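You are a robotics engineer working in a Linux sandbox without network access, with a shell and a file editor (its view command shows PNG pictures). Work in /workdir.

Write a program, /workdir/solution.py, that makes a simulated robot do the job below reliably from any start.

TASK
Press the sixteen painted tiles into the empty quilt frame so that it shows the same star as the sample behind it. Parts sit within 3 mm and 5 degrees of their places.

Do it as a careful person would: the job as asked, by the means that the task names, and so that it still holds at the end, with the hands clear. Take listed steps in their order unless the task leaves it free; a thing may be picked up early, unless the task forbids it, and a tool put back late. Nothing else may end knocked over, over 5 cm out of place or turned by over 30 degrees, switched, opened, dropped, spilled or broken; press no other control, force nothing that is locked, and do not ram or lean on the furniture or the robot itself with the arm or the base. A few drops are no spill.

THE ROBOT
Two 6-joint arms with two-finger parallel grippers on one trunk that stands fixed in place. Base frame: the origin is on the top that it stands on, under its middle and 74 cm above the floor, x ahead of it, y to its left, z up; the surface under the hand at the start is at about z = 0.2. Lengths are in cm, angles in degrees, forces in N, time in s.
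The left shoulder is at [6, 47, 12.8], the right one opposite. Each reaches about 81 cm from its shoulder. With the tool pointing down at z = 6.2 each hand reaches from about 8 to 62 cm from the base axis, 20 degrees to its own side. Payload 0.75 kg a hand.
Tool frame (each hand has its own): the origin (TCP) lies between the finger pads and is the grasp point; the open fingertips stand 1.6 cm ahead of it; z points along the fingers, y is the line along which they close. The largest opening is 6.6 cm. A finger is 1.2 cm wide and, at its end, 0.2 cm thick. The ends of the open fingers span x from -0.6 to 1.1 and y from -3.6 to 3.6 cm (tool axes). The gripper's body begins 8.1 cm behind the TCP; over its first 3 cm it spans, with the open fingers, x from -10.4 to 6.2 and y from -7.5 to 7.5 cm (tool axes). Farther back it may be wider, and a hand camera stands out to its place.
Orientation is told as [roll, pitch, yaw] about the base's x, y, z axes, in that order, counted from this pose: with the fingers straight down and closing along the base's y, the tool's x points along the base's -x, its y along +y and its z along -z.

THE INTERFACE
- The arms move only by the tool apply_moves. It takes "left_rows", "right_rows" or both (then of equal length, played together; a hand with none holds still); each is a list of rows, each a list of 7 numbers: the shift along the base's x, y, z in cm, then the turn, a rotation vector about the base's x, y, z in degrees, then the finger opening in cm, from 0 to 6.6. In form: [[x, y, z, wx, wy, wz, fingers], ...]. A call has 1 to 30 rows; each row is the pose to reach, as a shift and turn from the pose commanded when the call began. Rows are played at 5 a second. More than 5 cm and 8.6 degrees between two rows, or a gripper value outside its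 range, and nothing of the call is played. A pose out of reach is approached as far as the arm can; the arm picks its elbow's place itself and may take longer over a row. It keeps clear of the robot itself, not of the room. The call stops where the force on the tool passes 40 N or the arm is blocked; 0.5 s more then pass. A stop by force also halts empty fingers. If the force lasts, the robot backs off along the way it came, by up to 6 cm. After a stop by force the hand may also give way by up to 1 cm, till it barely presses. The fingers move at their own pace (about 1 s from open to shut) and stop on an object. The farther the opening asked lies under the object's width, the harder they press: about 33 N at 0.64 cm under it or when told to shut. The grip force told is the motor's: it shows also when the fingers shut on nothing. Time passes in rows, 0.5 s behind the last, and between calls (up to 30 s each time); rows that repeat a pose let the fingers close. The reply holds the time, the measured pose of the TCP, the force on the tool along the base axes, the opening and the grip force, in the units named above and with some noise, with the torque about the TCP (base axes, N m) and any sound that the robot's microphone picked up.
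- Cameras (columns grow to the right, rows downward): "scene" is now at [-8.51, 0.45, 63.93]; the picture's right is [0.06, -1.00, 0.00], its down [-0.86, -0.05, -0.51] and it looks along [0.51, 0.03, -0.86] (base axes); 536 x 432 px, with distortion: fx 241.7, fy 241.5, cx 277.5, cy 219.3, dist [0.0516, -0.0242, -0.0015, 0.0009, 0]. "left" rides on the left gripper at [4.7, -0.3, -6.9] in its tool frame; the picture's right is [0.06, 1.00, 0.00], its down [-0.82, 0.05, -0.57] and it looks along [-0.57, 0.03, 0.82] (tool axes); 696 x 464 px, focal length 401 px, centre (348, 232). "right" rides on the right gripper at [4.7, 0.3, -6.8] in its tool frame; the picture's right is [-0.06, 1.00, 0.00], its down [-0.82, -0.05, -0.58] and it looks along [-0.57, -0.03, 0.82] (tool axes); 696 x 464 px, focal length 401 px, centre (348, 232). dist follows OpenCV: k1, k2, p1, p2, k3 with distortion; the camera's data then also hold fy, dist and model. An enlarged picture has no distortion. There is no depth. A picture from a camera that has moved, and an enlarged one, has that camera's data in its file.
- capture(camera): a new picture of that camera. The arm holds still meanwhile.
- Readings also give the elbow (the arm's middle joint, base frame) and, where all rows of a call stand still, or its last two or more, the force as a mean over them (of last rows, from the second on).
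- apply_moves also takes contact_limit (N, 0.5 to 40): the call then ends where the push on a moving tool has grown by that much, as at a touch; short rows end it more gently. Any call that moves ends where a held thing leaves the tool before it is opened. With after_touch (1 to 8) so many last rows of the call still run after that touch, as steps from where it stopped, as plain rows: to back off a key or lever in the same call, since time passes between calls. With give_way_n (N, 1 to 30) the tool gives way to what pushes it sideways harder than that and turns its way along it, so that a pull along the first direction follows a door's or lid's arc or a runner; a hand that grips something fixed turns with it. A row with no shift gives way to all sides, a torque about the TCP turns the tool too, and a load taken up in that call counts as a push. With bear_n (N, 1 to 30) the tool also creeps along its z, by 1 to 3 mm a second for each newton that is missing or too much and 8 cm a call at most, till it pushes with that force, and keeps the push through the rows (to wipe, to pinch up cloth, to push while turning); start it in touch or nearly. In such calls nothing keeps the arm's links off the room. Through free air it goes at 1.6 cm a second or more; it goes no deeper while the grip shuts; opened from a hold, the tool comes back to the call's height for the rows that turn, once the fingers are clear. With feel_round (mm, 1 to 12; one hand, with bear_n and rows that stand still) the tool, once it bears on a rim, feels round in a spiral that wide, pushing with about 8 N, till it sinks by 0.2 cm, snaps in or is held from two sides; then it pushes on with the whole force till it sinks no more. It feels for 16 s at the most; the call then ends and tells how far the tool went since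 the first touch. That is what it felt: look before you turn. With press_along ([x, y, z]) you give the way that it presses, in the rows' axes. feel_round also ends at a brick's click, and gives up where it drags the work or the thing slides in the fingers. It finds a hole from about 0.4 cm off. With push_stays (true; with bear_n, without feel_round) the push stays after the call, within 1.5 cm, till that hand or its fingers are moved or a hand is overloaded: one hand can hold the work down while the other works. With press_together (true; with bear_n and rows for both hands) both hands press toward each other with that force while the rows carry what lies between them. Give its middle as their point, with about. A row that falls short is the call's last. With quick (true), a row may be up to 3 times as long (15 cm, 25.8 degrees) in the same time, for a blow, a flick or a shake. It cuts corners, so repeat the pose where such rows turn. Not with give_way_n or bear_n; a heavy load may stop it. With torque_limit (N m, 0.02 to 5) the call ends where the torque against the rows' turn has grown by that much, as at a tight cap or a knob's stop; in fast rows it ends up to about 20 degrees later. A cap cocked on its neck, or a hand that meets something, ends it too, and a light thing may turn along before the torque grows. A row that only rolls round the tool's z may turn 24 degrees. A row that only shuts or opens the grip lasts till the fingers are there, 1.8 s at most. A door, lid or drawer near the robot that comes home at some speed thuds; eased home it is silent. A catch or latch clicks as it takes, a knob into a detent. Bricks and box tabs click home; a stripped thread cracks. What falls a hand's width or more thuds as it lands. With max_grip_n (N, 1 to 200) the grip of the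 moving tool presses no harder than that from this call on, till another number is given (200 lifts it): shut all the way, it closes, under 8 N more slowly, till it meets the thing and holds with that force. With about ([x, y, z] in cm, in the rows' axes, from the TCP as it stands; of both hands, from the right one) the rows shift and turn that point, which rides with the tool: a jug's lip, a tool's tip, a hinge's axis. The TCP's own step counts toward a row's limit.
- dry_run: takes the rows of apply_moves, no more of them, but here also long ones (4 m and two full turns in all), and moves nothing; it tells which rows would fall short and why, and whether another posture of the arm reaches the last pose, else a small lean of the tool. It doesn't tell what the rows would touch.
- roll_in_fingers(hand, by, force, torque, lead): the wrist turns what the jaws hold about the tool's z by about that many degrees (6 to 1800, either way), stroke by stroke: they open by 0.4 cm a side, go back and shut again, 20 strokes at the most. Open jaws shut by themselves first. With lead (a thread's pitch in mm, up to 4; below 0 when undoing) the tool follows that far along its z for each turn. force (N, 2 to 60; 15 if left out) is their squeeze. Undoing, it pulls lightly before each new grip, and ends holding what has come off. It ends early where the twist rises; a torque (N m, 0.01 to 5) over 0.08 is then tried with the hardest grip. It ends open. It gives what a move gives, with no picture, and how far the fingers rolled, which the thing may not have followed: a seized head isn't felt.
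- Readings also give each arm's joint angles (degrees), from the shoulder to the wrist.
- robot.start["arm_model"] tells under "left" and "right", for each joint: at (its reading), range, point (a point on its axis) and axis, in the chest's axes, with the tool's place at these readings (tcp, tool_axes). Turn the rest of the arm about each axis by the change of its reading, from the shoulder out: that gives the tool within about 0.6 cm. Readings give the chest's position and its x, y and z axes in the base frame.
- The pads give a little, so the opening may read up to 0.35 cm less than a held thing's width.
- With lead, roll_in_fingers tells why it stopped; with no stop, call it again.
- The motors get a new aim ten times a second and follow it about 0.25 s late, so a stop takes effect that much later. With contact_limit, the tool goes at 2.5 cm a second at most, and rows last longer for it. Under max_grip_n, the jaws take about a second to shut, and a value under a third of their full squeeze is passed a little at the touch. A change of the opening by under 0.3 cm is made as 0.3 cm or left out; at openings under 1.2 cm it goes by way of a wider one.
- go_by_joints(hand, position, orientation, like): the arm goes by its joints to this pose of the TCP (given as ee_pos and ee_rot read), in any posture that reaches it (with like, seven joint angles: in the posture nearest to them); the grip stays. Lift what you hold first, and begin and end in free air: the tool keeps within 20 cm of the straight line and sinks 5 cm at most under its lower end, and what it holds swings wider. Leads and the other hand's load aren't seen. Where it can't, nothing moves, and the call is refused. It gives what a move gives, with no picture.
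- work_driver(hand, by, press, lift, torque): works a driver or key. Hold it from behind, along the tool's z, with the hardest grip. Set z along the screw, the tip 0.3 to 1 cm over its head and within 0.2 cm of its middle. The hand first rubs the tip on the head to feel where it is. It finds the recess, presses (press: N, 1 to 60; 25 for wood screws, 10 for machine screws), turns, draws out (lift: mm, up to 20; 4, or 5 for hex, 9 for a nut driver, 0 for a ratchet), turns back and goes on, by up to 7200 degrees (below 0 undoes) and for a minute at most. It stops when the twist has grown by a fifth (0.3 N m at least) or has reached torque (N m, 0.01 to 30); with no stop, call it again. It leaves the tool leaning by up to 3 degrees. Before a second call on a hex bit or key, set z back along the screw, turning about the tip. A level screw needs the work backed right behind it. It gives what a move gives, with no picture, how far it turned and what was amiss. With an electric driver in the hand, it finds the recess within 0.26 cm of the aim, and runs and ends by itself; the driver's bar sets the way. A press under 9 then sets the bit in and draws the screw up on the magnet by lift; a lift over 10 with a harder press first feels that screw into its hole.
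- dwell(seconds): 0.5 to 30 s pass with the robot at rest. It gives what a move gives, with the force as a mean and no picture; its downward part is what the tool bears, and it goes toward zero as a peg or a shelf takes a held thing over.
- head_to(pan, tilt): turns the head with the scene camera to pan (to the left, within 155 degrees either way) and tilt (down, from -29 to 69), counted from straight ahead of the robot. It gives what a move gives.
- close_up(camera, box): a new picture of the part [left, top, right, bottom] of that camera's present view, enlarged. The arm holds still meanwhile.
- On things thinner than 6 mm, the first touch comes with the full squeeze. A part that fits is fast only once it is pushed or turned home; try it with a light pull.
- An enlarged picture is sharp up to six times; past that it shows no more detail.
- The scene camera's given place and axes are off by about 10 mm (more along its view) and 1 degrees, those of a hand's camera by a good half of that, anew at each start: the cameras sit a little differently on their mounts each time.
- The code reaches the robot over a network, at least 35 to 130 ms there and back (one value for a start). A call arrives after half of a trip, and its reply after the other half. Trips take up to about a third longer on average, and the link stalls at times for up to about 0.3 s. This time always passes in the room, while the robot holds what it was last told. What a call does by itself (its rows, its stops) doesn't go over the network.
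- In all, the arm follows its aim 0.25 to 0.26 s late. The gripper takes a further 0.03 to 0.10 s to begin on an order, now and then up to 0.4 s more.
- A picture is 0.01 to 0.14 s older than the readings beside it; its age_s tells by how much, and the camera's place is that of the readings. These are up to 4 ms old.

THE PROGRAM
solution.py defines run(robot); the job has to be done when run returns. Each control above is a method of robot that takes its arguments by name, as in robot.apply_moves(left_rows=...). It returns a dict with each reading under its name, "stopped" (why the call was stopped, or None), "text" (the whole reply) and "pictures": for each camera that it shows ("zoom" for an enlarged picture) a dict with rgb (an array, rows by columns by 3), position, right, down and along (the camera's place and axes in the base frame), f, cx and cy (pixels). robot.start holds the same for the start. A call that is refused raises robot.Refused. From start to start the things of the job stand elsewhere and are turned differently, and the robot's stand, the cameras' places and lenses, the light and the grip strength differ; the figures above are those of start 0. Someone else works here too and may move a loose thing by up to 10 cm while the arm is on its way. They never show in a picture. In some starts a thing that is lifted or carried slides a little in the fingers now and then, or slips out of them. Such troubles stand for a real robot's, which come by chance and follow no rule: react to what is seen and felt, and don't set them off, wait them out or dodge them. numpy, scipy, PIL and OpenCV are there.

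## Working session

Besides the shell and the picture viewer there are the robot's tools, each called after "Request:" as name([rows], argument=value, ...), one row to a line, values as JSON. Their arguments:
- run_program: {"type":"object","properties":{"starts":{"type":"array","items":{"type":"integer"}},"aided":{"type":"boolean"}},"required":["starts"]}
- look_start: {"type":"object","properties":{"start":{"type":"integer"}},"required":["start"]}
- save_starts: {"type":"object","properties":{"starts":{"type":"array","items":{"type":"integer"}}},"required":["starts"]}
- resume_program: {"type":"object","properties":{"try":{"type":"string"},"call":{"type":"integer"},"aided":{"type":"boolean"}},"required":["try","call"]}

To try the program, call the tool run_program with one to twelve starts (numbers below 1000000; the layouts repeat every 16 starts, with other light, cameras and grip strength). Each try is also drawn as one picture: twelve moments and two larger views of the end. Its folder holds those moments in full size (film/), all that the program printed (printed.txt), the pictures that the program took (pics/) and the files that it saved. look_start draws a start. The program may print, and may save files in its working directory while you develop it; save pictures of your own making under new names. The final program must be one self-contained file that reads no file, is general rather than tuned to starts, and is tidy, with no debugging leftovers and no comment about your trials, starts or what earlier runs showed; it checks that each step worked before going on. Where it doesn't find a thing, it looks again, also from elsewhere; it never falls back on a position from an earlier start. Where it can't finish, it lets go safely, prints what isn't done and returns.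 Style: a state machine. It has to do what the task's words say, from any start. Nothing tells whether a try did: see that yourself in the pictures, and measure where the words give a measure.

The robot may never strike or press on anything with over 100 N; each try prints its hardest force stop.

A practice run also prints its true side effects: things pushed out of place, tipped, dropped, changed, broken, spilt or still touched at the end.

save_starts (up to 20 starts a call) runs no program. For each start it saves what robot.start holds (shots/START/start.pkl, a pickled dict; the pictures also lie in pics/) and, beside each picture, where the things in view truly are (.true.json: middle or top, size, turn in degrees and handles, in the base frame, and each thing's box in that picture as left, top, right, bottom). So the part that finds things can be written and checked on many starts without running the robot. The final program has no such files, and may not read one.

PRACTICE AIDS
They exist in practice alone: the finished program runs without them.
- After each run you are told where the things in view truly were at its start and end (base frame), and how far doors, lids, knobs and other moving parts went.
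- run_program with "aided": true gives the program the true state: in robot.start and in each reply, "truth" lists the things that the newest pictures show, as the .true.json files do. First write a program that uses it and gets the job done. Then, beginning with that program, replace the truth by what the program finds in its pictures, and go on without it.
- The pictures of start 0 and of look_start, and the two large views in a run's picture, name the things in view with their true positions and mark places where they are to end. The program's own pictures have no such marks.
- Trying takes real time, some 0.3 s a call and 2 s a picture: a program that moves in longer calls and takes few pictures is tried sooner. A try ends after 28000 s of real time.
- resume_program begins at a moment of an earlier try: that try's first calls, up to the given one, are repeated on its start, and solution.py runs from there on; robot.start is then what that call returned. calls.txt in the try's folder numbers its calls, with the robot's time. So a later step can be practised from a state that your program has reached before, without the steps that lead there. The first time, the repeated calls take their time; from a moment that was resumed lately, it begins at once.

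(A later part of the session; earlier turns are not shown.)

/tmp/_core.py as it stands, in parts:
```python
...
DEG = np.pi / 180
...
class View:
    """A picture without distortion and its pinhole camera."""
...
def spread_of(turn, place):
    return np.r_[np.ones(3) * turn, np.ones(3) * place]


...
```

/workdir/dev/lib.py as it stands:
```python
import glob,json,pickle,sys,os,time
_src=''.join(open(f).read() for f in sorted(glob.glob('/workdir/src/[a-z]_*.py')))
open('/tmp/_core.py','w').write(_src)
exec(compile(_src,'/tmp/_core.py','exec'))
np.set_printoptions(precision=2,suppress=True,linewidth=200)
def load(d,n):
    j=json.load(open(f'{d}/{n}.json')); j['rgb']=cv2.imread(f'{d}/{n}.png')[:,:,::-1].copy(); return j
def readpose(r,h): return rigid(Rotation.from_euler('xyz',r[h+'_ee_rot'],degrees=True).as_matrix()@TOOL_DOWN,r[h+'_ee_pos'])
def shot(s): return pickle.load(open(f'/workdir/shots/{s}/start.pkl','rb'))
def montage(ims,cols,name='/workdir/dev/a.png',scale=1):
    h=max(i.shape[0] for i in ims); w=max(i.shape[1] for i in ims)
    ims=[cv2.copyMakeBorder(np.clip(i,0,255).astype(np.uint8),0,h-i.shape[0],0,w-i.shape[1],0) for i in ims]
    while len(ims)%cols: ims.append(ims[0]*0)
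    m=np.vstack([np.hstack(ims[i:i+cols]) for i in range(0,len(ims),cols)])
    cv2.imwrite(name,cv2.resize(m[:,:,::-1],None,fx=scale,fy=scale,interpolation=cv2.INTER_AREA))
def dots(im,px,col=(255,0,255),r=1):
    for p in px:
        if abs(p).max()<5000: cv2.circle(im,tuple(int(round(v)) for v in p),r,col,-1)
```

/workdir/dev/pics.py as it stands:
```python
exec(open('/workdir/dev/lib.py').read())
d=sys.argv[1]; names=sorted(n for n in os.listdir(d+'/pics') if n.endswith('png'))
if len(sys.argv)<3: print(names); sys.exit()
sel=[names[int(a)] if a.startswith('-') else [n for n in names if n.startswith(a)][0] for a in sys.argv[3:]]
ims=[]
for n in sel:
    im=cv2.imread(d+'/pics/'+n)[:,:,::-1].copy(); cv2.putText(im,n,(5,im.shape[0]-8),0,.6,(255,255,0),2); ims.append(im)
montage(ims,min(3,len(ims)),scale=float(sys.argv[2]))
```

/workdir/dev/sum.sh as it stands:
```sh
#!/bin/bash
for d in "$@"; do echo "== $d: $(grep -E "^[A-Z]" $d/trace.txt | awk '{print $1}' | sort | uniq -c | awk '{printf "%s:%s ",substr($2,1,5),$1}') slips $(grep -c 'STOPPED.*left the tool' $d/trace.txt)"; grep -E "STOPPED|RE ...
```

Request:
run_program(starts=[5,6,7,8,9,10,11,12,13,14,15])

```text
start 5: the program ran to its end; ended at 901 s after 492 calls; force stops 0; side effects: none; picture: runs/015_start5/film.png
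truly, at the start (base frame, cm): green and cream tile middle [19.4, 11.3, 1.0], turned -72.0 degrees; green and cream tile middle [14.3, -31.1, 1.0], turned -115.0 degrees; green and cream tile middle [44.1, 28.0, 1.0], turned 78.0 degrees; green and cream tile middle [24.5, 19.8, 1.0], turned -73.0 degrees; red and cream tile middle [18.2, -22.6, 1.0], turned -6.0 degrees; red and cream tile middle [47.3, -20.5, 1.0], turned -15.0 degrees; red and cream tile middle [31.1, 28.2, 1.0], turned -93.0 degrees; red and cream tile middle [31.7, 17.3, 1.0], turned -168.0 degrees; red and cream tile middle [37.4, 35.4, 1.0], turned -112.0 degrees; red and cream tile middle [44.1, 16.5, 1.0], turned -81.0 degrees; red and cream tile middle [41.6, -38.2, 1.0], turned 176.0 degrees; red and cream tile middle [32.2, -21.7, 1.0], turned -91.0 degrees; blue and yellow tile middle [29.6, -31.9, 1.0], turned 115.0 degrees; blue and yellow tile middle [13.0, 22.6, 1.0], turned -3.0 degrees; blue and yellow tile middle [40.0, -18.9, 1.0], turned -80.0 degrees; blue and yellow tile middle [12.2, -11.4, 1.0], turned 60.0 degrees
truly, at the end (base frame, cm): green and cream tile middle [26.5, 7.5, 1.9], turned -90.0 degrees; green and cream tile middle [45.6, -11.6, 1.9], turned 90.0 degrees; green and cream tile middle [45.6, 7.5, 1.9], turned -180.0 degrees; green and cream tile middle [26.4, -11.6, 1.9], turned 0.0 degrees; red and cream tile middle [39.2, -11.5, 1.9], turned 180.0 degrees; red and cream tile middle [32.8, -11.6, 1.9], turned -90.0 degrees; red and cream tile middle [32.8, 7.5, 1.9], turned 0.0 degrees; red and cream tile middle [39.2, 7.5, 1.9], turned 90.0 degrees; red and cream tile middle [26.5, 1.2, 1.9], turned -180.0 degrees; red and cream tile middle [45.6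, 1.1, 1.9], turned -90.0 degrees; red and cream tile middle [26.5, -5.2, 1.9], turned 90.0 degrees; red and cream tile middle [45.6, -5.2, 1.9], turned 0.0 degrees; blue and yellow tile middle [32.8, 1.2, 1.9], turned 180.0 degrees; blue and yellow tile middle [39.2, 1.1, 1.9], turned 90.0 degrees; blue and yellow tile middle [39.2, -5.2, 1.9], turned 0.0 degrees; blue and yellow tile middle [32.8, -5.2, 1.9], turned -90.0 degrees
All sixteen tiles are home and match the sample.

start 6: the program ran to its end; ended at 914 s after 514 calls; force stops 0; side effects: none; picture: runs/015_start6/film.png
truly, at the start (base frame, cm): green and cream tile middle [15.3, 23.6, 1.0], turned -64.0 degrees; green and cream tile middle [7.6, -26.1, 1.0], turned 33.0 degrees; green and cream tile middle [37.4, 31.4, 1.0], turned 63.0 degrees; green and cream tile middle [29.0, 31.7, 1.0], turned -25.0 degrees; red and cream tile middle [7.2, -15.2, 1.0], turned -3.0 degrees; red and cream tile middle [42.6, -16.7, 1.0], turned -16.0 degrees; red and cream tile middle [15.6, 32.9, 1.0], turned -89.0 degrees; red and cream tile middle [27.5, 20.9, 1.0], turned -175.0 degrees; red and cream tile middle [33.1, 42.3, 1.0], turned -84.0 degrees; red and cream tile middle [39.0, 19.4, 1.0], turned -77.0 degrees; red and cream tile middle [17.6, -35.8, 1.0], turned -176.0 degrees; red and cream tile middle [35.4, -15.1, 1.0], turned -99.0 degrees; blue and yellow tile middle [27.6, -25.3, 1.0], turned 111.0 degrees; blue and yellow tile middle [8.6, 31.3, 1.0], turned -79.0 degrees; blue and yellow tile middle [47.0, -27.2, 1.0], turned -71.0 degrees; blue and yellow tile middle [22.5, -17.3, 1.0], turned 98.0 degrees
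truly, at the end (base frame, cm): green and cream tile middle [21.4, -6.6, 1.9], turned 0.0 degrees; green and cream tile middle [40.6, -6.5, 1.9], turned 90.0 degrees; green and cream tile middle [21.5, 12.5, 1.9], turned -90.0 degrees; green and cream tile middle [40.6, 12.5, 1.9], turned 180.0 degrees; red and cream tile middle [34.2, -6.6, 1.9], turned 179.0 degrees; red and cream tile middle [27.8, -6.5, 1.9], turned -90.0 degrees; red and cream tile middle [34.2, 12.5, 1.9], turned 90.0 degrees; red and cream tile middle [40.6, 6.2, 1.9], turned -90.0 degrees; red and cream tile middle [21.5, 6.2, 1.9], turned -180.0 degrees; red and cream tile middle [27.8, 12.5, 1.9], turned 0.0 degrees; red and cream tile middle [40.6, -0.2, 1.9], turned -1.0 degrees; red and cream tile middle [21.4, -0.2, 1.9], turned 89.0 degrees; blue and yellow tile middle [34.2, -0.2, 1.9], turned 0.0 degrees; blue and yellow tile middle [34.2, 6.2, 1.9], turned 89.0 degrees; blue and yellow tile middle [27.8, -0.2, 1.9], turned -90.0 degrees; blue and yellow tile middle [27.9, 6.2, 1.9], turned 180.0 degrees
All sixteen tiles are home and match the sample.

start 7: the program ran to its end; ended at 908 s after 493 calls; force stops 0; side effects: none; picture: runs/015_start7/film.png
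truly, at the start (base frame, cm): green and cream tile middle [18.7, 11.6, 1.0], turned -82.0 degrees; green and cream tile middle [21.9, -39.4, 1.0], turned 6.0 degrees; green and cream tile middle [45.2, 27.6, 1.0], turned 115.0 degrees; green and cream tile middle [32.4, 26.3, 1.0], turned -83.0 degrees; red and cream tile middle [16.0, -29.6, 1.0], turned -103.0 degrees; red and cream tile middle [49.0, -22.3, 1.0], turned 18.0 degrees; red and cream tile middle [24.7, 19.8, 1.0], turned -103.0 degrees; red and cream tile middle [32.9, 17.9, 1.0], turned 173.0 degrees; red and cream tile middle [34.4, 36.3, 1.0], turned -48.0 degrees; red and cream tile middle [41.5, 18.6, 1.0], turned -107.0 degrees; red and cream tile middle [42.2, -40.6, 1.0], turned -168.0 degrees; red and cream tile middle [37.2, -21.6, 1.0], turned -76.0 degrees; blue and yellow tile middle [31.3, -35.1, 1.0], turned -82.0 degrees; blue and yellow tile middle [20.5, 31.3, 1.0], turned -85.0 degrees; blue and yellow tile middle [51.8, -31.8, 1.0], turned -108.0 degrees; blue and yellow tile middle [27.9, -18.5, 1.0], turned 106.0 degrees
truly, at the end (base frame, cm): green and cream tile middle [26.4, 7.5, 1.9], turned -90.0 degrees; green and cream tile middle [45.6, -11.6, 1.9], turned 90.0 degrees; green and cream tile middle [26.4, -11.6, 1.9], turned 0.0 degrees; green and cream tile middle [45.6, 7.5, 1.9], turned 180.0 degrees; red and cream tile middle [39.2, -11.6, 1.9], turned -180.0 degrees; red and cream tile middle [26.4, -5.2, 1.9], turned 90.0 degrees; red and cream tile middle [45.6, 1.1, 1.9], turned -90.0 degrees; red and cream tile middle [39.2, 7.5, 1.9], turned 90.0 degrees; red and cream tile middle [26.4, 1.1, 1.9], turned -180.0 degrees; red and cream tile middle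 [32.8, 7.5, 1.9], turned 0.0 degrees; red and cream tile middle [32.8, -11.5, 1.9], turned -90.0 degrees; red and cream tile middle [45.6, -5.2, 1.9], turned 0.0 degrees; blue and yellow tile middle [32.8, -5.2, 1.9], turned -90.0 degrees; blue and yellow tile middle [39.2, 1.1, 1.9], turned 90.0 degrees; blue and yellow tile middle [32.8, 1.2, 1.9], turned 180.0 degrees; blue and yellow tile middle [39.2, -5.2, 1.9], turned 0.0 degrees
All sixteen tiles are home and match the sample.

start 8: the program ran to its end; ended at 1253 s after 729 calls; force stops 0; side effects: none; picture: runs/015_start8/film.png
truly, at the start (base frame, cm): green and cream tile middle [14.8, 9.0, 1.0], turned -79.0 degrees; green and cream tile middle [20.3, -37.9, 1.0], turned -68.0 degrees; green and cream tile middle [46.3, 28.1, 1.0], turned 107.0 degrees; green and cream tile middle [32.1, 27.1, 1.0], turned -96.0 degrees; red and cream tile middle [16.9, -30.9, 1.0], turned -4.0 degrees; red and cream tile middle [44.0, -18.3, 1.0], turned 4.0 degrees; red and cream tile middle [16.5, 17.6, 1.0], turned -86.0 degrees; red and cream tile middle [29.0, 18.1, 1.0], turned 156.0 degrees; red and cream tile middle [41.8, 39.5, 1.0], turned 14.0 degrees; red and cream tile middle [51.2, 14.3, 1.0], turned -116.0 degrees; red and cream tile middle [36.9, -38.3, 1.0], turned 84.0 degrees; red and cream tile middle [34.4, -21.0, 1.0], turned -72.0 degrees; blue and yellow tile middle [34.6, -28.9, 1.0], turned 89.0 degrees; blue and yellow tile middle [19.6, 30.8, 1.0], turned -39.0 degrees; blue and yellow tile middle [51.9, -26.3, 1.0], turned -67.0 degrees; blue and yellow tile middle [26.5, -25.4, 1.0], turned 88.0 degrees
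truly, at the end (base frame, cm): green and cream tile middle [26.4, -11.6, 1.9], turned 0.0 degrees; green and cream tile middle [45.6, -11.6, 1.9], turned 90.0 degrees; green and cream tile middle [26.5, 7.5, 1.9], turned -90.0 degrees; green and cream tile middle [45.6, 7.5, 1.9], turned -180.0 degrees; red and cream tile middle [39.2, -11.6, 1.9], turned -180.0 degrees; red and cream tile middle [45.6, -5.2, 1.9], turned 0.0 degrees; red and cream tile middle [32.9, 7.5, 1.9], turned 0.0 degrees; red and cream tile middle [45.5, 1.2, 1.9], turned -90.0 degrees; red and cream tile middle [39.2, 7.5, 1.9], turned 90.0 degrees; red and cream tile middle [26.4, 1.2, 1.9], turned 180.0 degrees; red and cream tile middle [32.8, -11.6, 1.9], turned -91.0 degrees; red and cream tile middle [26.4, -5.2, 1.9], turned 90.0 degrees; blue and yellow tile middle [39.2, -5.2, 1.9], turned 0.0 degrees; blue and yellow tile middle [39.2, 1.2, 1.9], turned 90.0 degrees; blue and yellow tile middle [32.8, -5.2, 1.9], turned -90.0 degrees; blue and yellow tile middle [32.9, 1.2, 1.9], turned 180.0 degrees
All sixteen tiles are home and match the sample.

start 9: the program ran to its end; ended at 887 s after 501 calls; force stops 0; side effects: none; picture: runs/015_start9/film.png
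truly, at the start (base frame, cm): green and cream tile middle [15.2, 7.0, 1.0], turned -117.0 degrees; green and cream tile middle [16.9, -28.9, 1.0], turned -76.0 degrees; green and cream tile middle [49.9, 28.2, 1.0], turned 104.0 degrees; green and cream tile middle [35.4, 25.3, 1.0], turned -91.0 degrees; red and cream tile middle [25.6, -33.2, 1.0], turned -30.0 degrees; red and cream tile middle [40.4, -21.6, 1.0], turned -52.0 degrees; red and cream tile middle [20.0, 25.1, 1.0], turned -110.0 degrees; red and cream tile middle [27.6, 21.9, 1.0], turned 170.0 degrees; red and cream tile middle [32.0, 33.6, 1.0], turned -85.0 degrees; red and cream tile middle [42.2, 15.4, 1.0], turned 44.0 degrees; red and cream tile middle [39.7, -40.1, 1.0], turned 168.0 degrees; red and cream tile middle [31.9, -18.2, 1.0], turned -88.0 degrees; blue and yellow tile middle [33.3, -30.6, 1.0], turned 95.0 degrees; blue and yellow tile middle [13.0, 33.3, 1.0], turned -122.0 degrees; blue and yellow tile middle [49.8, -25.0, 1.0], turned -129.0 degrees; blue and yellow tile middle [14.5, -20.0, 1.0], turned 91.0 degrees
truly, at the end (base frame, cm): green and cream tile middle [45.6, -11.6, 1.9], turned 90.0 degrees; green and cream tile middle [26.5, -11.5, 1.9], turned 0.0 degrees; green and cream tile middle [45.6, 7.5, 1.9], turned -180.0 degrees; green and cream tile middle [26.5, 7.5, 1.9], turned -90.0 degrees; red and cream tile middle [26.5, -5.2, 1.9], turned 90.0 degrees; red and cream tile middle [39.2, -11.5, 1.9], turned 180.0 degrees; red and cream tile middle [32.8, 7.5, 1.9], turned 0.0 degrees; red and cream tile middle [39.2, 7.5, 1.9], turned 90.0 degrees; red and cream tile middle [45.6, 1.1, 1.9], turned -90.0 degrees; red and cream tile middle [26.5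, 1.1, 1.9], turned 180.0 degrees; red and cream tile middle [32.8, -11.5, 1.9], turned -90.0 degrees; red and cream tile middle [45.6, -5.2, 1.9], turned 0.0 degrees; blue and yellow tile middle [32.8, -5.2, 1.9], turned -90.0 degrees; blue and yellow tile middle [39.2, 1.1, 1.9], turned 90.0 degrees; blue and yellow tile middle [39.2, -5.2, 1.9], turned 0.0 degrees; blue and yellow tile middle [32.8, 1.2, 1.9], turned 180.0 degrees
All sixteen tiles are home and match the sample.

start 10: the program ran to its end; ended at 974 s after 501 calls; force stops 0; side effects: none; picture: runs/015_start10/film.png
truly, at the start (base frame, cm): green and cream tile middle [19.0, 1.2, 1.0], turned 154.0 degrees; green and cream tile middle [17.3, -36.5, 1.0], turned -88.0 degrees; green and cream tile middle [49.0, 19.2, 1.0], turned 106.0 degrees; green and cream tile middle [32.6, 15.4, 1.0], turned -91.0 degrees; red and cream tile middle [24.0, -42.9, 1.0], turned -14.0 degrees; red and cream tile middle [46.1, -32.7, 1.0], turned 29.0 degrees; red and cream tile middle [21.1, 16.4, 1.0], turned -67.0 degrees; red and cream tile middle [26.5, 4.5, 1.0], turned -163.0 degrees; red and cream tile middle [32.8, 24.1, 1.0], turned -111.0 degrees; red and cream tile middle [45.5, 11.2, 1.0], turned -98.0 degrees; red and cream tile middle [40.1, -49.9, 1.0], turned 157.0 degrees; red and cream tile middle [34.4, -33.5, 1.0], turned -52.0 degrees; blue and yellow tile middle [33.8, -42.6, 1.0], turned 101.0 degrees; blue and yellow tile middle [11.7, 18.3, 1.0], turned -75.0 degrees; blue and yellow tile middle [47.8, -42.3, 1.0], turned -95.0 degrees; blue and yellow tile middle [14.2, -28.4, 1.0], turned 108.0 degrees
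truly, at the end (base frame, cm): green and cream tile middle [45.6, -21.6, 1.9], turned 90.0 degrees; green and cream tile middle [26.5, -21.5, 1.9], turned 0.0 degrees; green and cream tile middle [26.5, -2.5, 1.9], turned -90.0 degrees; green and cream tile middle [45.5, -2.5, 1.9], turned 180.0 degrees; red and cream tile middle [26.5, -15.2, 1.9], turned 90.0 degrees; red and cream tile middle [39.2, -21.5, 1.9], turned 180.0 degrees; red and cream tile middle [32.8, -2.5, 1.9], turned 0.0 degrees; red and cream tile middle [45.5, -15.2, 1.9], turned 0.0 degrees; red and cream tile middle [39.2, -2.5, 1.9], turned 90.0 degrees; red and cream tile middle [26.4, -8.8, 1.9], turned -180.0 degrees; red and cream tile middle [45.6, -8.8, 1.9], turned -90.0 degrees; red and cream tile middle [32.8, -21.5, 1.9], turned -90.0 degrees; blue and yellow tile middle [32.8, -15.2, 1.9], turned -90.0 degrees; blue and yellow tile middle [32.8, -8.8, 1.9], turned 180.0 degrees; blue and yellow tile middle [39.2, -15.2, 1.9], turned 0.0 degrees; blue and yellow tile middle [39.2, -8.8, 1.9], turned 90.0 degrees
All sixteen tiles are home and match the sample.

start 11: the program ran to its end; ended at 887 s after 498 calls; force stops 0; side effects: none; picture: runs/015_start11/film.png
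truly, at the start (base frame, cm): green and cream tile middle [11.5, 7.0, 1.0], turned -68.0 degrees; green and cream tile middle [22.8, -39.0, 1.0], turned -106.0 degrees; green and cream tile middle [39.5, 26.4, 1.0], turned 91.0 degrees; green and cream tile middle [32.0, 25.8, 1.0], turned 76.0 degrees; red and cream tile middle [16.3, -31.1, 1.0], turned -14.0 degrees; red and cream tile middle [46.4, -23.0, 1.0], turned 143.0 degrees; red and cream tile middle [19.7, 20.7, 1.0], turned -72.0 degrees; red and cream tile middle [30.6, 15.3, 1.0], turned 175.0 degrees; red and cream tile middle [35.2, 37.6, 1.0], turned -105.0 degrees; red and cream tile middle [41.3, 17.3, 1.0], turned -106.0 degrees; red and cream tile middle [42.6, -42.0, 1.0], turned 140.0 degrees; red and cream tile middle [37.1, -21.3, 1.0], turned -97.0 degrees; blue and yellow tile middle [30.5, -30.1, 1.0], turned 76.0 degrees; blue and yellow tile middle [21.2, 39.7, 1.0], turned -118.0 degrees; blue and yellow tile middle [37.9, -28.5, 1.0], turned -63.0 degrees; blue and yellow tile middle [15.9, -21.5, 1.0], turned 55.0 degrees
truly, at the end (base frame, cm): green and cream tile middle [45.6, -11.6, 1.9], turned 90.0 degrees; green and cream tile middle [26.4, -11.6, 1.9], turned 0.0 degrees; green and cream tile middle [45.6, 7.5, 1.9], turned 180.0 degrees; green and cream tile middle [26.5, 7.5, 1.9], turned -90.0 degrees; red and cream tile middle [39.1, -11.6, 1.9], turned 180.0 degrees; red and cream tile middle [26.4, -5.2, 1.9], turned 90.0 degrees; red and cream tile middle [26.4, 1.1, 1.9], turned 180.0 degrees; red and cream tile middle [32.8, 7.5, 1.9], turned 0.0 degrees; red and cream tile middle [39.2, 7.5, 1.9], turned 90.0 degrees; red and cream tile middle [45.6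, 1.1, 1.9], turned -90.0 degrees; red and cream tile middle [32.8, -11.6, 1.9], turned -90.0 degrees; red and cream tile middle [45.6, -5.2, 1.9], turned 0.0 degrees; blue and yellow tile middle [32.8, 1.2, 1.9], turned 180.0 degrees; blue and yellow tile middle [39.2, 1.2, 1.9], turned 90.0 degrees; blue and yellow tile middle [32.8, -5.2, 1.9], turned -90.0 degrees; blue and yellow tile middle [39.2, -5.2, 1.9], turned 0.0 degrees
All sixteen tiles are home and match the sample.

start 12: the program ran to its end; ended at 969 s after 537 calls; force stops 0; side effects: none; picture: runs/015_start12/film.png
truly, at the start (base frame, cm): green and cream tile middle [13.7, 24.8, 1.0], turned -69.0 degrees; green and cream tile middle [14.6, -34.9, 1.0], turned -71.0 degrees; green and cream tile middle [44.4, 25.8, 1.0], turned -58.0 degrees; green and cream tile middle [34.9, 31.6, 1.0], turned -128.0 degrees; red and cream tile middle [12.1, -20.1, 1.0], turned -27.0 degrees; red and cream tile middle [39.2, -16.4, 1.0], turned -18.0 degrees; red and cream tile middle [24.3, 31.8, 1.0], turned -110.0 degrees; red and cream tile middle [23.7, 19.6, 1.0], turned 158.0 degrees; red and cream tile middle [32.2, 42.0, 1.0], turned -86.0 degrees; red and cream tile middle [33.7, 23.8, 1.0], turned -104.0 degrees; red and cream tile middle [20.9, -26.9, 1.0], turned 180.0 degrees; red and cream tile middle [26.7, -13.3, 1.0], turned -86.0 degrees; blue and yellow tile middle [28.0, -20.4, 1.0], turned 89.0 degrees; blue and yellow tile middle [20.0, 42.4, 1.0], turned -61.0 degrees; blue and yellow tile middle [31.5, -28.1, 1.0], turned -151.0 degrees; blue and yellow tile middle [12.4, -11.8, 1.0], turned 111.0 degrees
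truly, at the end (base frame, cm): green and cream tile middle [21.4, -6.5, 1.9], turned 0.0 degrees; green and cream tile middle [40.6, -6.6, 1.9], turned 90.0 degrees; green and cream tile middle [21.4, 12.6, 1.9], turned -90.0 degrees; green and cream tile middle [40.6, 12.6, 1.9], turned -180.0 degrees; red and cream tile middle [21.4, -0.2, 1.9], turned 89.0 degrees; red and cream tile middle [34.2, -6.6, 1.9], turned 180.0 degrees; red and cream tile middle [34.2, 12.6, 1.9], turned 90.0 degrees; red and cream tile middle [40.5, 6.2, 1.9], turned -90.0 degrees; red and cream tile middle [27.8, 12.6, 1.9], turned 0.0 degrees; red and cream tile middle [21.4, 6.2, 1.9], turned -180.0 degrees; red and cream tile middle [40.6, -0.2, 1.9], turned 0.0 degrees; red and cream tile middle [27.8, -6.6, 1.9], turned -91.0 degrees; blue and yellow tile middle [27.8, -0.2, 1.9], turned -91.0 degrees; blue and yellow tile middle [34.2, 6.2, 1.9], turned 90.0 degrees; blue and yellow tile middle [34.2, -0.2, 1.9], turned 0.0 degrees; blue and yellow tile middle [27.8, 6.2, 1.9], turned 180.0 degrees
All sixteen tiles are home and match the sample.

start 13: the program ran to its end; ended at 913 s after 500 calls; force stops 0; side effects: none; picture: runs/015_start13/film.png
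truly, at the start (base frame, cm): green and cream tile middle [16.8, 8.5, 1.0], turned -70.0 degrees; green and cream tile middle [15.9, -35.6, 1.0], turned -28.0 degrees; green and cream tile middle [47.3, 27.8, 1.0], turned 120.0 degrees; green and cream tile middle [38.5, 28.4, 1.0], turned -93.0 degrees; red and cream tile middle [16.3, -17.8, 1.0], turned -26.0 degrees; red and cream tile middle [48.6, -21.0, 1.0], turned -2.0 degrees; red and cream tile middle [25.4, 26.6, 1.0], turned -30.0 degrees; red and cream tile middle [27.5, 18.0, 1.0], turned 151.0 degrees; red and cream tile middle [39.6, 38.8, 1.0], turned -147.0 degrees; red and cream tile middle [43.0, 15.0, 1.0], turned -90.0 degrees; red and cream tile middle [40.3, -43.2, 1.0], turned 102.0 degrees; red and cream tile middle [41.3, -19.7, 1.0], turned -94.0 degrees; blue and yellow tile middle [27.2, -32.6, 1.0], turned 81.0 degrees; blue and yellow tile middle [14.1, 35.2, 1.0], turned -62.0 degrees; blue and yellow tile middle [38.7, -33.0, 1.0], turned -73.0 degrees; blue and yellow tile middle [29.3, -22.9, 1.0], turned 105.0 degrees
truly, at the end (base frame, cm): green and cream tile middle [26.5, -11.5, 1.9], turned 0.0 degrees; green and cream tile middle [45.6, -11.6, 1.9], turned 90.0 degrees; green and cream tile middle [45.6, 7.6, 1.9], turned -180.0 degrees; green and cream tile middle [26.4, 7.5, 1.9], turned -90.0 degrees; red and cream tile middle [26.5, -5.2, 1.9], turned 90.0 degrees; red and cream tile middle [45.6, -5.2, 1.9], turned 0.0 degrees; red and cream tile middle [32.8, 7.6, 1.9], turned 0.0 degrees; red and cream tile middle [45.6, 1.2, 1.9], turned -90.0 degrees; red and cream tile middle [26.4, 1.2, 1.9], turned -180.0 degrees; red and cream tile middle [39.2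, 7.6, 1.9], turned 90.0 degrees; red and cream tile middle [39.2, -11.6, 1.9], turned 180.0 degrees; red and cream tile middle [32.8, -11.6, 1.9], turned -90.0 degrees; blue and yellow tile middle [32.9, 1.2, 1.9], turned 180.0 degrees; blue and yellow tile middle [39.2, 1.2, 1.9], turned 90.0 degrees; blue and yellow tile middle [32.8, -5.2, 1.9], turned -90.0 degrees; blue and yellow tile middle [39.2, -5.2, 1.9], turned 0.0 degrees
All sixteen tiles are home and match the sample.

start 14: the program ran to its end; ended at 1017 s after 571 calls; force stops 0; side effects: none; picture: runs/015_start14/film.png
truly, at the start (base frame, cm): green and cream tile middle [11.7, 21.0, 1.0], turned -121.0 degrees; green and cream tile middle [9.0, -32.3, 1.0], turned 174.0 degrees; green and cream tile middle [35.4, 33.2, 1.0], turned 93.0 degrees; green and cream tile middle [21.5, 22.9, 1.0], turned -87.0 degrees; red and cream tile middle [12.6, -22.4, 1.0], turned -16.0 degrees; red and cream tile middle [43.1, -19.1, 1.0], turned 20.0 degrees; red and cream tile middle [12.7, 31.7, 1.0], turned -110.0 degrees; red and cream tile middle [28.1, 24.2, 1.0], turned -180.0 degrees; red and cream tile middle [34.7, 42.1, 1.0], turned -107.0 degrees; red and cream tile middle [38.5, 22.9, 1.0], turned -104.0 degrees; red and cream tile middle [22.4, -34.1, 1.0], turned 137.0 degrees; red and cream tile middle [30.8, -17.3, 1.0], turned -70.0 degrees; blue and yellow tile middle [28.1, -25.9, 1.0], turned 96.0 degrees; blue and yellow tile middle [21.4, 36.1, 1.0], turned -81.0 degrees; blue and yellow tile middle [39.4, -29.2, 1.0], turned -56.0 degrees; blue and yellow tile middle [10.4, -6.4, 1.0], turned 95.0 degrees
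truly, at the end (base frame, cm): green and cream tile middle [21.5, 12.5, 1.9], turned -90.0 degrees; green and cream tile middle [40.6, -6.6, 1.9], turned 90.0 degrees; green and cream tile middle [21.4, -6.6, 1.9], turned 0.0 degrees; green and cream tile middle [40.6, 12.5, 1.9], turned 180.0 degrees; red and cream tile middle [40.6, -0.2, 1.9], turned 0.0 degrees; red and cream tile middle [34.2, -6.6, 1.9], turned 180.0 degrees; red and cream tile middle [27.8, 12.5, 1.9], turned 0.0 degrees; red and cream tile middle [40.6, 6.2, 1.9], turned -90.0 degrees; red and cream tile middle [34.2, 12.5, 1.9], turned 90.0 degrees; red and cream tile middle [21.5, 6.1, 1.9], turned 180.0 degrees; red and cream tile middle [21.4, -0.2, 1.9], turned 90.0 degrees; red and cream tile middle [27.8, -6.5, 1.9], turned -90.0 degrees; blue and yellow tile middle [34.2, -0.2, 1.9], turned 0.0 degrees; blue and yellow tile middle [34.2, 6.2, 1.9], turned 90.0 degrees; blue and yellow tile middle [27.8, -0.2, 1.9], turned -90.0 degrees; blue and yellow tile middle [27.8, 6.1, 1.9], turned 180.0 degrees
All sixteen tiles are home and match the sample.

start 15: the program ran to its end; ended at 991 s after 519 calls; force stops 0; side effects: none; picture: runs/015_start15/film.png
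truly, at the start (base frame, cm): green and cream tile middle [14.5, 16.0, 1.0], turned -98.0 degrees; green and cream tile middle [16.9, -28.8, 1.0], turned -124.0 degrees; green and cream tile middle [41.1, 30.5, 1.0], turned 80.0 degrees; green and cream tile middle [33.8, 28.0, 1.0], turned -85.0 degrees; red and cream tile middle [25.4, -31.4, 1.0], turned 2.0 degrees; red and cream tile middle [45.5, -21.5, 1.0], turned 29.0 degrees; red and cream tile middle [24.3, 25.7, 1.0], turned -111.0 degrees; red and cream tile middle [32.2, 16.9, 1.0], turned 112.0 degrees; red and cream tile middle [37.5, 37.8, 1.0], turned 20.0 degrees; red and cream tile middle [44.3, 17.7, 1.0], turned -127.0 degrees; red and cream tile middle [43.0, -42.2, 1.0], turned -156.0 degrees; red and cream tile middle [33.0, -22.4, 1.0], turned -120.0 degrees; blue and yellow tile middle [31.9, -33.2, 1.0], turned 99.0 degrees; blue and yellow tile middle [16.9, 31.7, 1.0], turned 168.0 degrees; blue and yellow tile middle [53.6, -28.1, 1.0], turned 118.0 degrees; blue and yellow tile middle [14.2, -13.9, 1.0], turned 96.0 degrees
truly, at the end (base frame, cm): green and cream tile middle [26.5, -11.6, 1.9], turned 0.0 degrees; green and cream tile middle [45.6, -11.6, 1.9], turned 90.0 degrees; green and cream tile middle [26.4, 7.5, 1.9], turned -90.0 degrees; green and cream tile middle [45.6, 7.5, 1.9], turned 180.0 degrees; red and cream tile middle [26.5, -5.2, 1.9], turned 90.0 degrees; red and cream tile middle [32.8, -11.5, 1.9], turned -90.0 degrees; red and cream tile middle [45.6, 1.2, 1.9], turned -90.0 degrees; red and cream tile middle [39.2, 7.5, 1.9], turned 90.0 degrees; red and cream tile middle [26.5, 1.2, 1.9], turned 180.0 degrees; red and cream tile middle [32.8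, 7.6, 1.9], turned 0.0 degrees; red and cream tile middle [39.2, -11.5, 1.9], turned 180.0 degrees; red and cream tile middle [45.6, -5.2, 1.9], turned 0.0 degrees; blue and yellow tile middle [32.8, 1.2, 1.9], turned 179.0 degrees; blue and yellow tile middle [39.2, 1.2, 1.9], turned 90.0 degrees; blue and yellow tile middle [39.2, -5.2, 1.9], turned 0.0 degrees; blue and yellow tile middle [32.8, -5.2, 1.9], turned -90.0 degrees
All sixteen tiles are home and match the sample.
```

```bash
cd /workdir; dev/sum.sh runs/015_start{5,6,7,8,9,10,11,12,13,14,15}; echo; grep -E "job|STOPPED|SURVEY|SET_DOWN|lies" runs/015_start8/trace.txt | awk '/lies/{ if ($0 ~ /lies/) {printf "   %s\n",$0}; next} {print}' | cut -c1-110 | tail -62
```

```text
== runs/015_start5: APPRO:17 CALIB:2 CARRY:16 FINIS:1 GRIP:16 INSER:16 PLAN:19 PRESS:16 RELEA:16 SURVE:3  slips 0
== runs/015_start6: APPRO:18 CALIB:2 CARRY:18 FINIS:1 GRIP:17 INSER:17 PLAN:20 PRESS:16 RECOV:1 RELEA:16 SURVE:4  slips 1
== runs/015_start7: APPRO:16 CALIB:2 CARRY:16 FINIS:1 GRIP:16 INSER:16 PLAN:18 PRESS:16 RELEA:16 SURVE:2  slips 0
== runs/015_start8: APPRO:24 CALIB:2 CARRY:28 FINIS:1 GRIP:24 INSER:26 PLAN:26 PRESS:16 RELEA:22 SET_D:1 SURVE:4  slips 0
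   TEXT right hand out of reach, approached as far as the arm can: row 5 (row 5: the arm would meet the robot's body; short by 0.8 cm and 0.0 degrees)
   TEXT right hand out of reach, approached as far as the arm can: row 2 (row 2: the arm would meet the robot's body; short by 0.9 cm and 0.0 degrees)
   TEXT right hand out of reach, approached as far as the arm can: row 2 (row 2: the arm would meet the robot's body; short by 0.9 cm and 0.0 degrees)
   TEXT right hand out of reach, approached as far as the arm can: row 1 (row 1: the arm would meet the robot's body; short by 0.9 cm and 0.0 degrees)
   TEXT right hand out of reach, approached as far as the arm can: row 1 (row 1: the arm would meet the robot's body; short by 0.5 cm and 0.0 degrees)
   TEXT right hand out of reach, approached as far as the arm can: row 1 (row 1: the arm would meet the robot's body; short by 0.5 cm and 0.0 degrees)
   TEXT right hand out of reach, approached as far as the arm can: row 1 (row 1: the arm would meet the robot's body; short by 0.6 cm and 0.0 degrees)
   TEXT right hand out of reach, approached as far as the arm can: row 6 (row 6: the arm would meet the robot's body; short by 0.6 cm and 0.0 degrees)
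   TEXT right hand out of reach, approached as far as the arm can: row 2 (row 2: the arm would meet the robot's body; short by 1.0 cm and 0.0 degrees)
   TEXT right hand out of reach, approached as far as the arm can: row 2 (row 2: the arm would meet the robot's body; short by 1.0 cm and 0.0 degrees)
   TEXT right hand out of reach, approached as far as the arm can: row 2 (row 2: the arm would meet the robot's body; short by 1.0 cm and 0.0 degrees)
   TEXT right hand out of reach, approached as far as the arm can: row 1 (row 1: the arm would meet the robot's body; short by 0.6 cm and 0.0 degrees)
   TEXT right hand out of reach, approached as far as the arm can: row 1 (row 1: the arm would meet the robot's body; short by 0.6 cm and 0.0 degrees)
   TEXT right hand out of reach, approached as far as the arm can: row 1 (row 1: the arm would meet the robot's body; short by 0.5 cm and 0.0 degrees)
== runs/015_start9: APPRO:18 CALIB:2 CARRY:17 FINIS:1 GRIP:18 INSER:16 PLAN:20 PRESS:16 RECOV:1 RELEA:16 SURVE:4  slips 1
== runs/015_start10: APPRO:17 CALIB:2 CARRY:16 FINIS:1 GRIP:16 INSER:16 PLAN:19 PRESS:16 RELEA:16 SURVE:2  slips 0
== runs/015_start11: APPRO:17 CALIB:2 CARRY:16 FINIS:1 GRIP:16 INSER:16 PLAN:19 PRESS:16 RELEA:16 SURVE:3  slips 0
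== runs/015_start12: APPRO:17 CALIB:2 CARRY:18 FINIS:1 GRIP:17 INSER:18 PLAN:19 PRESS:16 RELEA:16 SURVE:3  slips 0
   TEXT right hand out of reach, approached as far as the arm can: row 6 (row 6: the arm would meet the robot's body; short by 0.5 cm and 0.0 degrees)
   TEXT right hand out of reach, approached as far as the arm can: row 1 (row 1: the arm would meet the robot's body; short by 0.9 cm and 0.0 degrees)
   TEXT right hand out of reach, approached as far as the arm can: row 1 (row 1: the arm would meet the robot's body; short by 0.7 cm and 0.0 degrees)
   TEXT right hand out of reach, approached as far as the arm can: row 1 (row 1: the arm would meet the robot's body; short by 0.5 cm and 0.0 degrees)
   TEXT right hand out of reach, approached as far as the arm can: row 1 (row 1: the arm would meet the robot's body; short by 0.6 cm and 0.0 degrees)
   TEXT right hand out of reach, approached as far as the arm can: row 1 (row 1: the arm would meet the robot's body; short by 0.5 cm and 0.0 degrees)
   TEXT right hand out of reach, approached as far as the arm can: row 6 (row 6: the arm would meet the robot's body; short by 0.4 cm and 0.0 degrees)
== runs/015_start13: APPRO:16 CALIB:2 CARRY:17 FINIS:1 GRIP:16 INSER:17 PLAN:18 PRESS:16 RELEA:16 SURVE:2  slips 0
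== runs/015_start14: APPRO:21 CALIB:2 CARRY:17 FINIS:1 GRIP:20 INSER:16 PLAN:23 PRESS:16 RELEA:17 SET_D:1 SURVE:5  slips 0
   TEXT right hand out of reach, approached as far as the arm can: row 3 (row 3: the arm would meet the robot's body; short by 0.5 cm and 0.0 degrees)
   TEXT right hand out of reach, approached as far as the arm can: row 1 (row 1: the arm would meet the robot's body; short by 1.1 cm and 0.0 degrees)
   TEXT right hand out of reach, approached as far as the arm can: row 1 (row 1: the arm would meet the robot's body; short by 1.1 cm and 0.0 degrees)
   TEXT right hand out of reach, approached as far as the arm can: row 1 (row 1: the arm would meet the robot's body; short by 1.1 cm and 0.0 degrees)
   TEXT right hand out of reach, approached as far as the arm can: row 1 (row 1: the arm would meet the robot's body; short by 0.5 cm and 0.0 degrees)
   TEXT right hand out of reach, approached as far as the arm can: row 1 (row 1: the arm would meet the robot's body; short by 0.5 cm and 0.0 degrees)
   TEXT right hand out of reach, approached as far as the arm can: row 1 (row 1: the arm would meet the robot's body; short by 0.6 cm and 0.0 degrees)
   TEXT right hand out of reach, approached as far as the arm can: row 3 (row 3: the arm would meet the robot's body; short by 0.5 cm and 0.0 degrees)
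   TEXT right hand out of reach, approached as far as the arm can: row 2 (row 2: the arm would meet the robot's body; short by 1.0 cm and 0.0 degrees)
   TEXT right hand out of reach, approached as far as the arm can: row 1 (row 1: the arm would meet the robot's body; short by 1.0 cm and 0.0 degrees)
   TEXT right hand out of reach, approached as far as the arm can: row 1 (row 1: the arm would meet the robot's body; short by 1.0 cm and 0.0 degrees)
   TEXT right hand out of reach, approached as far as the arm can: row 1 (row 1: the arm would meet the robot's body; short by 0.5 cm and 0.0 degrees)
   TEXT right hand out of reach, approached as far as the arm can: row 1 (row 1: the arm would meet the robot's body; short by 0.6 cm and 0.0 degrees)
   TEXT right hand out of reach, approached as far as the arm can: row 1 (row 1: the arm would meet the robot's body; short by 0.6 cm and 0.0 degrees)
   TEXT right hand out of reach, approached as far as the arm can: row 2 (row 2: the arm would meet the robot's body; short by 0.7 cm and 0.0 degrees)
   TEXT right hand out of reach, approached as far as the arm can: row 1 (row 1: the arm would meet the robot's body; short by 1.0 cm and 0.0 degrees)
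   TEXT right hand out of reach, approached as far as the arm can: row 1 (row 1: the arm would meet the robot's body; short by 0.9 cm and 0.0 degrees)
   TEXT right hand out of reach, approached as far as the arm can: row 1 (row 1: the arm would meet the robot's body; short by 1.0 cm and 0.0 degrees)
   TEXT right hand out of reach, approached as far as the arm can: row 1 (row 1: the arm would meet the robot's body; short by 0.7 cm and 0.0 degrees)
   TEXT right hand out of reach, approached as far as the arm can: row 1 (row 1: the arm would meet the robot's body; short by 0.6 cm and 0.0 degrees)
   TEXT right hand out of reach, approached as far as the arm can: row 1 (row 1: the arm would meet the robot's body; short by 0.6 cm and 0.0 degrees)
== runs/015_start15: APPRO:17 CALIB:2 CARRY:18 FINIS:1 GRIP:17 INSER:18 PLAN:19 PRESS:16 RELEA:17 SURVE:2  slips 0

SURVEY t=0 call=0
  job right green [ 21.61 -37.94   1.9 ] -> (0, 3) lean 0 effort 0.0+0.0 cpu 0.4
SURVEY t=88 call=47
  job right blue [ 35.8  -28.75   1.9 ] -> (1, 2) lean 0 effort 0.0+0.0 cpu 0.5
     lies [-0.45  0.79 -0.07 -0.05  0.02  0.04]
  job right red [ 18.09 -30.96   1.91] -> (1, 3) lean 0 effort 0.0+0.0 cpu 0.5
     lies [-0.13  0.45  0.13  0.01  0.03 -0.02]
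  job right red [ 38.21 -37.99   1.97] -> (2, 3) lean 0 effort 0.0+0.0 cpu 0.4
     lies [-0.48  0.43 -0.79  0.01 -0.02  0.03]
  job right red [ 35.62 -20.84   1.91] -> (3, 2) lean 0 effort 0.0+0.0 cpu 0.4
     lies [-0.3   0.2  -0.08  0.    0.02  0.02]
  job right green [ 21.6  -37.95   1.9 ] -> (0, 3) lean 0 effort 0.0+0.0 cpu 0.3
SURVEY t=338 call=182
  job right green [ 21.65 -37.97   1.9 ] -> (0, 3) lean 0 effort 0.0+0.0 cpu 0.4
     lies [-0.24  0.32  0.31  0.01 -0.    0.01]
  job right blue [ 27.7  -25.37   1.9 ] -> (2, 1) lean 0 effort 0.0+0.3 cpu 0.4
     lies [-0.43  0.18 -0.06  0.03  0.03  0.02]
  job right green [15.71  9.11  1.91] -> (3, 3) lean 10 effort 0.0+0.0 cpu 0.4
     lies [-0.    0.08 -0.19 -0.03 -0.05  0.  ]
  job right red [ 45.16 -18.08   1.91] -> (0, 2) lean 10 effort 0.0+0.1 cpu 0.3
     lies [-1.47  0.93 -0.21 -0.03 -0.06  0.1 ]
  job right blue [ 53.15 -25.99   1.92] -> (2, 2) lean 0 effort 1.3+0.0 cpu 0.3
     lies [-0.24  0.56 -0.    0.04 -0.05  0.05]
  job left red [42.48 39.88  1.91] -> (1, 0) lean 0 effort 0.0+0.0 cpu 0.2
     lies [-0.32  0.37  0.1  -0.01  0.03  0.02]
  job left red [17.33 17.62  1.89] -> (2, 0) lean 0 effort 0.0+0.0 cpu 0.2
     lies [-0.14  0.42  0.2  -0.04  0.01  0.03]
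  job left green [47.13 28.45  1.9 ] -> (3, 0) lean 0 effort 0.0+0.0 cpu 0.2
     lies [-0.6   0.57  0.11 -0.03 -0.03 -0.04]
  job left green [32.9 27.3  1.9] -> (0, 0) lean 10 effort 0.0+0.0 cpu 0.1
     lies [-0.9   0.54  0.34  0.01 -0.02 -0.01]
  job left blue [20.31 30.94  1.92] -> (1, 1) lean 10 effort 0.0+0.0 cpu 0.1
     lies [-0.76  0.44  0.23  0.03 -0.02 -0.01]
  job left red [29.9  18.23  1.89] -> (0, 1) lean 19 effort 0.0+0.3 cpu 0.1
     lies [-7.99 -0.39 -0.39 -0.17  0.02  0.26]
  job left red [46.6   1.28  3.05] -> (0, 1) lean 19 effort 0.6+0.3 cpu 0.1
     lies [-5.54  1.89  0.1  -0.26  0.02  0.27]
  job left red [46.61  1.2   3.06] -> (0, 1) lean 19 effort 0.0+0.3 cpu 0.1
     lies [-8.22 -0.38 -0.1  -0.29  0.07  0.29]
  job left red [46.56  1.16  3.08] -> (0, 1) lean 19 effort 0.5+0.2 cpu 0.1
     lies [-6.61 -1.09 -0.71 -0.27  0.02  0.29]
  job left red [46.61  1.18  3.08] -> (0, 1) lean 19 effort 0.1+0.2 cpu 0.1
     lies [-6.46  0.38 -0.21 -0.3   0.04  0.31]
  job left red [46.59  1.15  3.1 ] -> (0, 1) lean 19 effort 0.0+0.2 cpu 0.1
SET_DOWN t=1144 call=661
  job left red [52.09 14.63  1.91] -> (3, 1) lean 10 effort 1.8+0.0 cpu 0.1
     lies [-0.55  0.38  0.03 -0.03 -0.05  0.02]
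  job left red [40.15 18.1   2.37] -> (0, 1) lean 19 effort 0.9+0.6 cpu 0.0
     lies [-0.23  0.3   0.3  -0.04  0.04  0.01]
SURVEY t=1246 call=723
```

```bash
cd /workdir; cat >> dev/lib.py <<'E'
def records(d):
    cache=f'/tmp/idx_{os.path.basename(d)}.pkl'
    if os.path.exists(cache): idx=pickle.load(open(cache,'rb'))
    else:
        idx={int(cv2.imread(f).astype(np.int64).sum()):os.path.basename(f)[:-4] for f in glob.glob(d+'/pics/*t.png')}; pickle.dump(idx,open(cache,'wb'))
    f=open(d+'/fits.pkl','rb'); out=[]
    while True:
        try: r=pickle.load(f)
        except EOFError: return out
        r['name']=idx.get(r['sum']); r['dir']=d; out.append(r)
def view_of(r): return View(load(r['dir']+'/pics',r['name']))
U=spread_of(DEG,1)
E
python3 - <<'E'
exec(open('/workdir/dev/lib.py').read())
R=records('runs/015_start8'); print(len(R),sum(r['name'] is None for r in R))
print([(r['name'],r['state'],r['kind'][6:]) for r in R if r['cell']==(0,1) and r['kind']!='sight_frame'])
E
grep -n -A48 "job left red \[29.9 " runs/015_start8/trace.txt | cut -c1-120
```

```text
157 0
[('514_left', 'approach', 'tile'), ('517_left', 'grip', 'tile'), ('523_left', 'carry', 'held'), ('536_left', 'release', 'tile'), ('538_left', 'approach', 'tile'), ('541_left', 'grip', 'tile'), ('549_left', 'carry', 'held'), ('562_left', 'release', 'tile'), ('564_left', 'approach', 'tile'), ('567_left', 'grip', 'tile'), ('574_left', 'carry', 'held'), ('587_left', 'release', 'tile'), ('589_left', 'approach', 'tile'), ('593_left', 'grip', 'tile'), ('600_left', 'carry', 'held'), ('613_left', 'release', 'tile'), ('615_left', 'approach', 'tile'), ('618_left', 'grip', 'tile'), ('624_left', 'carry', 'held'), ('638_left', 'release', 'tile'), ('640_left', 'approach', 'tile'), ('643_left', 'grip', 'tile'), ('650_left',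 'carry', 'held'), ('662_left', 'carry', 'held'), ('675_left', 'carry', 'held'), ('687_left', 'carry', 'held'), ('699_left', 'carry', 'held'), ('714_left', 'carry', 'held'), ('754_left', 'approach', 'tile'), ('757_left', 'grip', 'tile'), ('763_left', 'carry', 'held'), ('774_left', 'release', 'tile')]
405:  job left red [29.9  18.23  1.89] -> (0, 1) lean 19 effort 0.0+0.3 cpu 0.1
406-APPROACH t=841 call=463
407-     miss [ 0.1  -0.16  0.9 ] 25
408-  tiles 1 0.88 [-5.87  5.93 -0.06 -0.06 -0.01  0.46] z=2.35
409-GRIP t=847 call=465
410-  tiles 1 0.81 [-0.25 -0.85 -0.06  0.    0.11 -0.22] z=2.13
411-CARRY t=856 call=471
412-     miss [ 0.01  0.12 -0.83] 24
413-  held True [ 6.39 -4.22  0.12  0.1  -0.01 -0.  ] 4.55
414-  frame True 0.71 89 [ 0.03  0.17 -0.02 -0.   -0.    0.02]
415-INSERT t=864 call=474
416-     [-6.27  6.08 -0.08 -0.55 -0.2   0.56]
417-     [-6.54  6.82  0.11 -0.42 -0.29  0.97]
418-     [-6.12  6.3  -0.26 -0.2  -0.22  0.24]
419-     [-6.26  6.43 -0.37 -0.22 -0.24  0.23]
420-     [-6.32  6.55 -0.53 -0.22 -0.24  0.23]
421-     [-7.44  7.51 -0.05 -0.08  0.03  0.08]
422-     [-1.08  1.11 -0.23 -0.08  0.05 -0.38]
423-     [-0.56  0.86 -0.15 -0.11  0.03 -0.41]
424-RELEASE t=878 call=482
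425-  frame True 0.72 117 [-0.78 -0.26 -0.18 -0.    0.22 -0.1 ]
426-  tiles 3 0.85 [-7.99 -0.39 -0.39 -0.17  0.02  0.26] z=3.05
427-  lies [-7.99 -0.39 -0.39 -0.17  0.02  0.26]
428-PLAN t=883 call=486
429-  job left red [46.6   1.28  3.05] -> (0, 1) lean 19 effort 0.6+0.3 cpu 0.1
430-APPROACH t=883 call=486
431-  frame True 0.73 117 [-0.74 -0.27 -0.07  0.04  0.11 -0.05]
432-  tiles 4 0.85 [-0.87 -0.24 -0.02 -0.05 -0.01  0.04] z=3.09
433-GRIP t=885 call=488
434-  tiles 2 0.83 [-0.26  0.04 -0.06  0.01  0.04 -0.11] z=2.98
435-CARRY t=896 call=496
436-     miss [ 0.28 -0.16 -1.37] 6
437-  held True [ 0.31 -6.28 -1.24  0.21  0.06 -0.34] 4.55
438-  frame True 0.83 101 [-1.22  0.34  0.21 -0.04  0.16  0.07]
439-INSERT t=900 call=499
440-     [-6.44  6.62  0.29 -0.29 -0.37  1.11]
441-     [-7.02  7.41 -0.05 -0.54 -0.47  0.55]
442-     [-7.08  7.62 -0.1  -0.63 -0.47  0.46]
443-     [-7.23  7.74 -0.11 -0.66 -0.47  0.4 ]
444-     [-7.48  7.88  0.18 -0.21 -0.12  0.06]
445-     [-7.8   8.59  0.68  0.01 -0.06  0.34]
446-     [-2.23  2.12 -0.3  -0.13  0.03 -0.4 ]
447-     [-1.26  1.09 -0.73 -0.24 -0.01 -0.75]
448-RELEASE t=914 call=507
449-  frame True 0.64 103 [-0.64  0.09 -0.16  0.01 -0.01  0.1 ]
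450-  tiles 2 0.79 [-5.54  1.89  0.1  -0.26  0.02  0.27] z=3.06
451-  lies [-5.54  1.89  0.1  -0.26  0.02  0.27]
452-PLAN t=919 call=511
453-  job left red [46.61  1.2   3.06] -> (0, 1) lean 19 effort 0.0+0.3 cpu 0.1
```

```bash
cd /workdir; python3 dev/pics.py runs/015_start8 0.8 514 523 536 541 549 774
```

```text
(no output)
```

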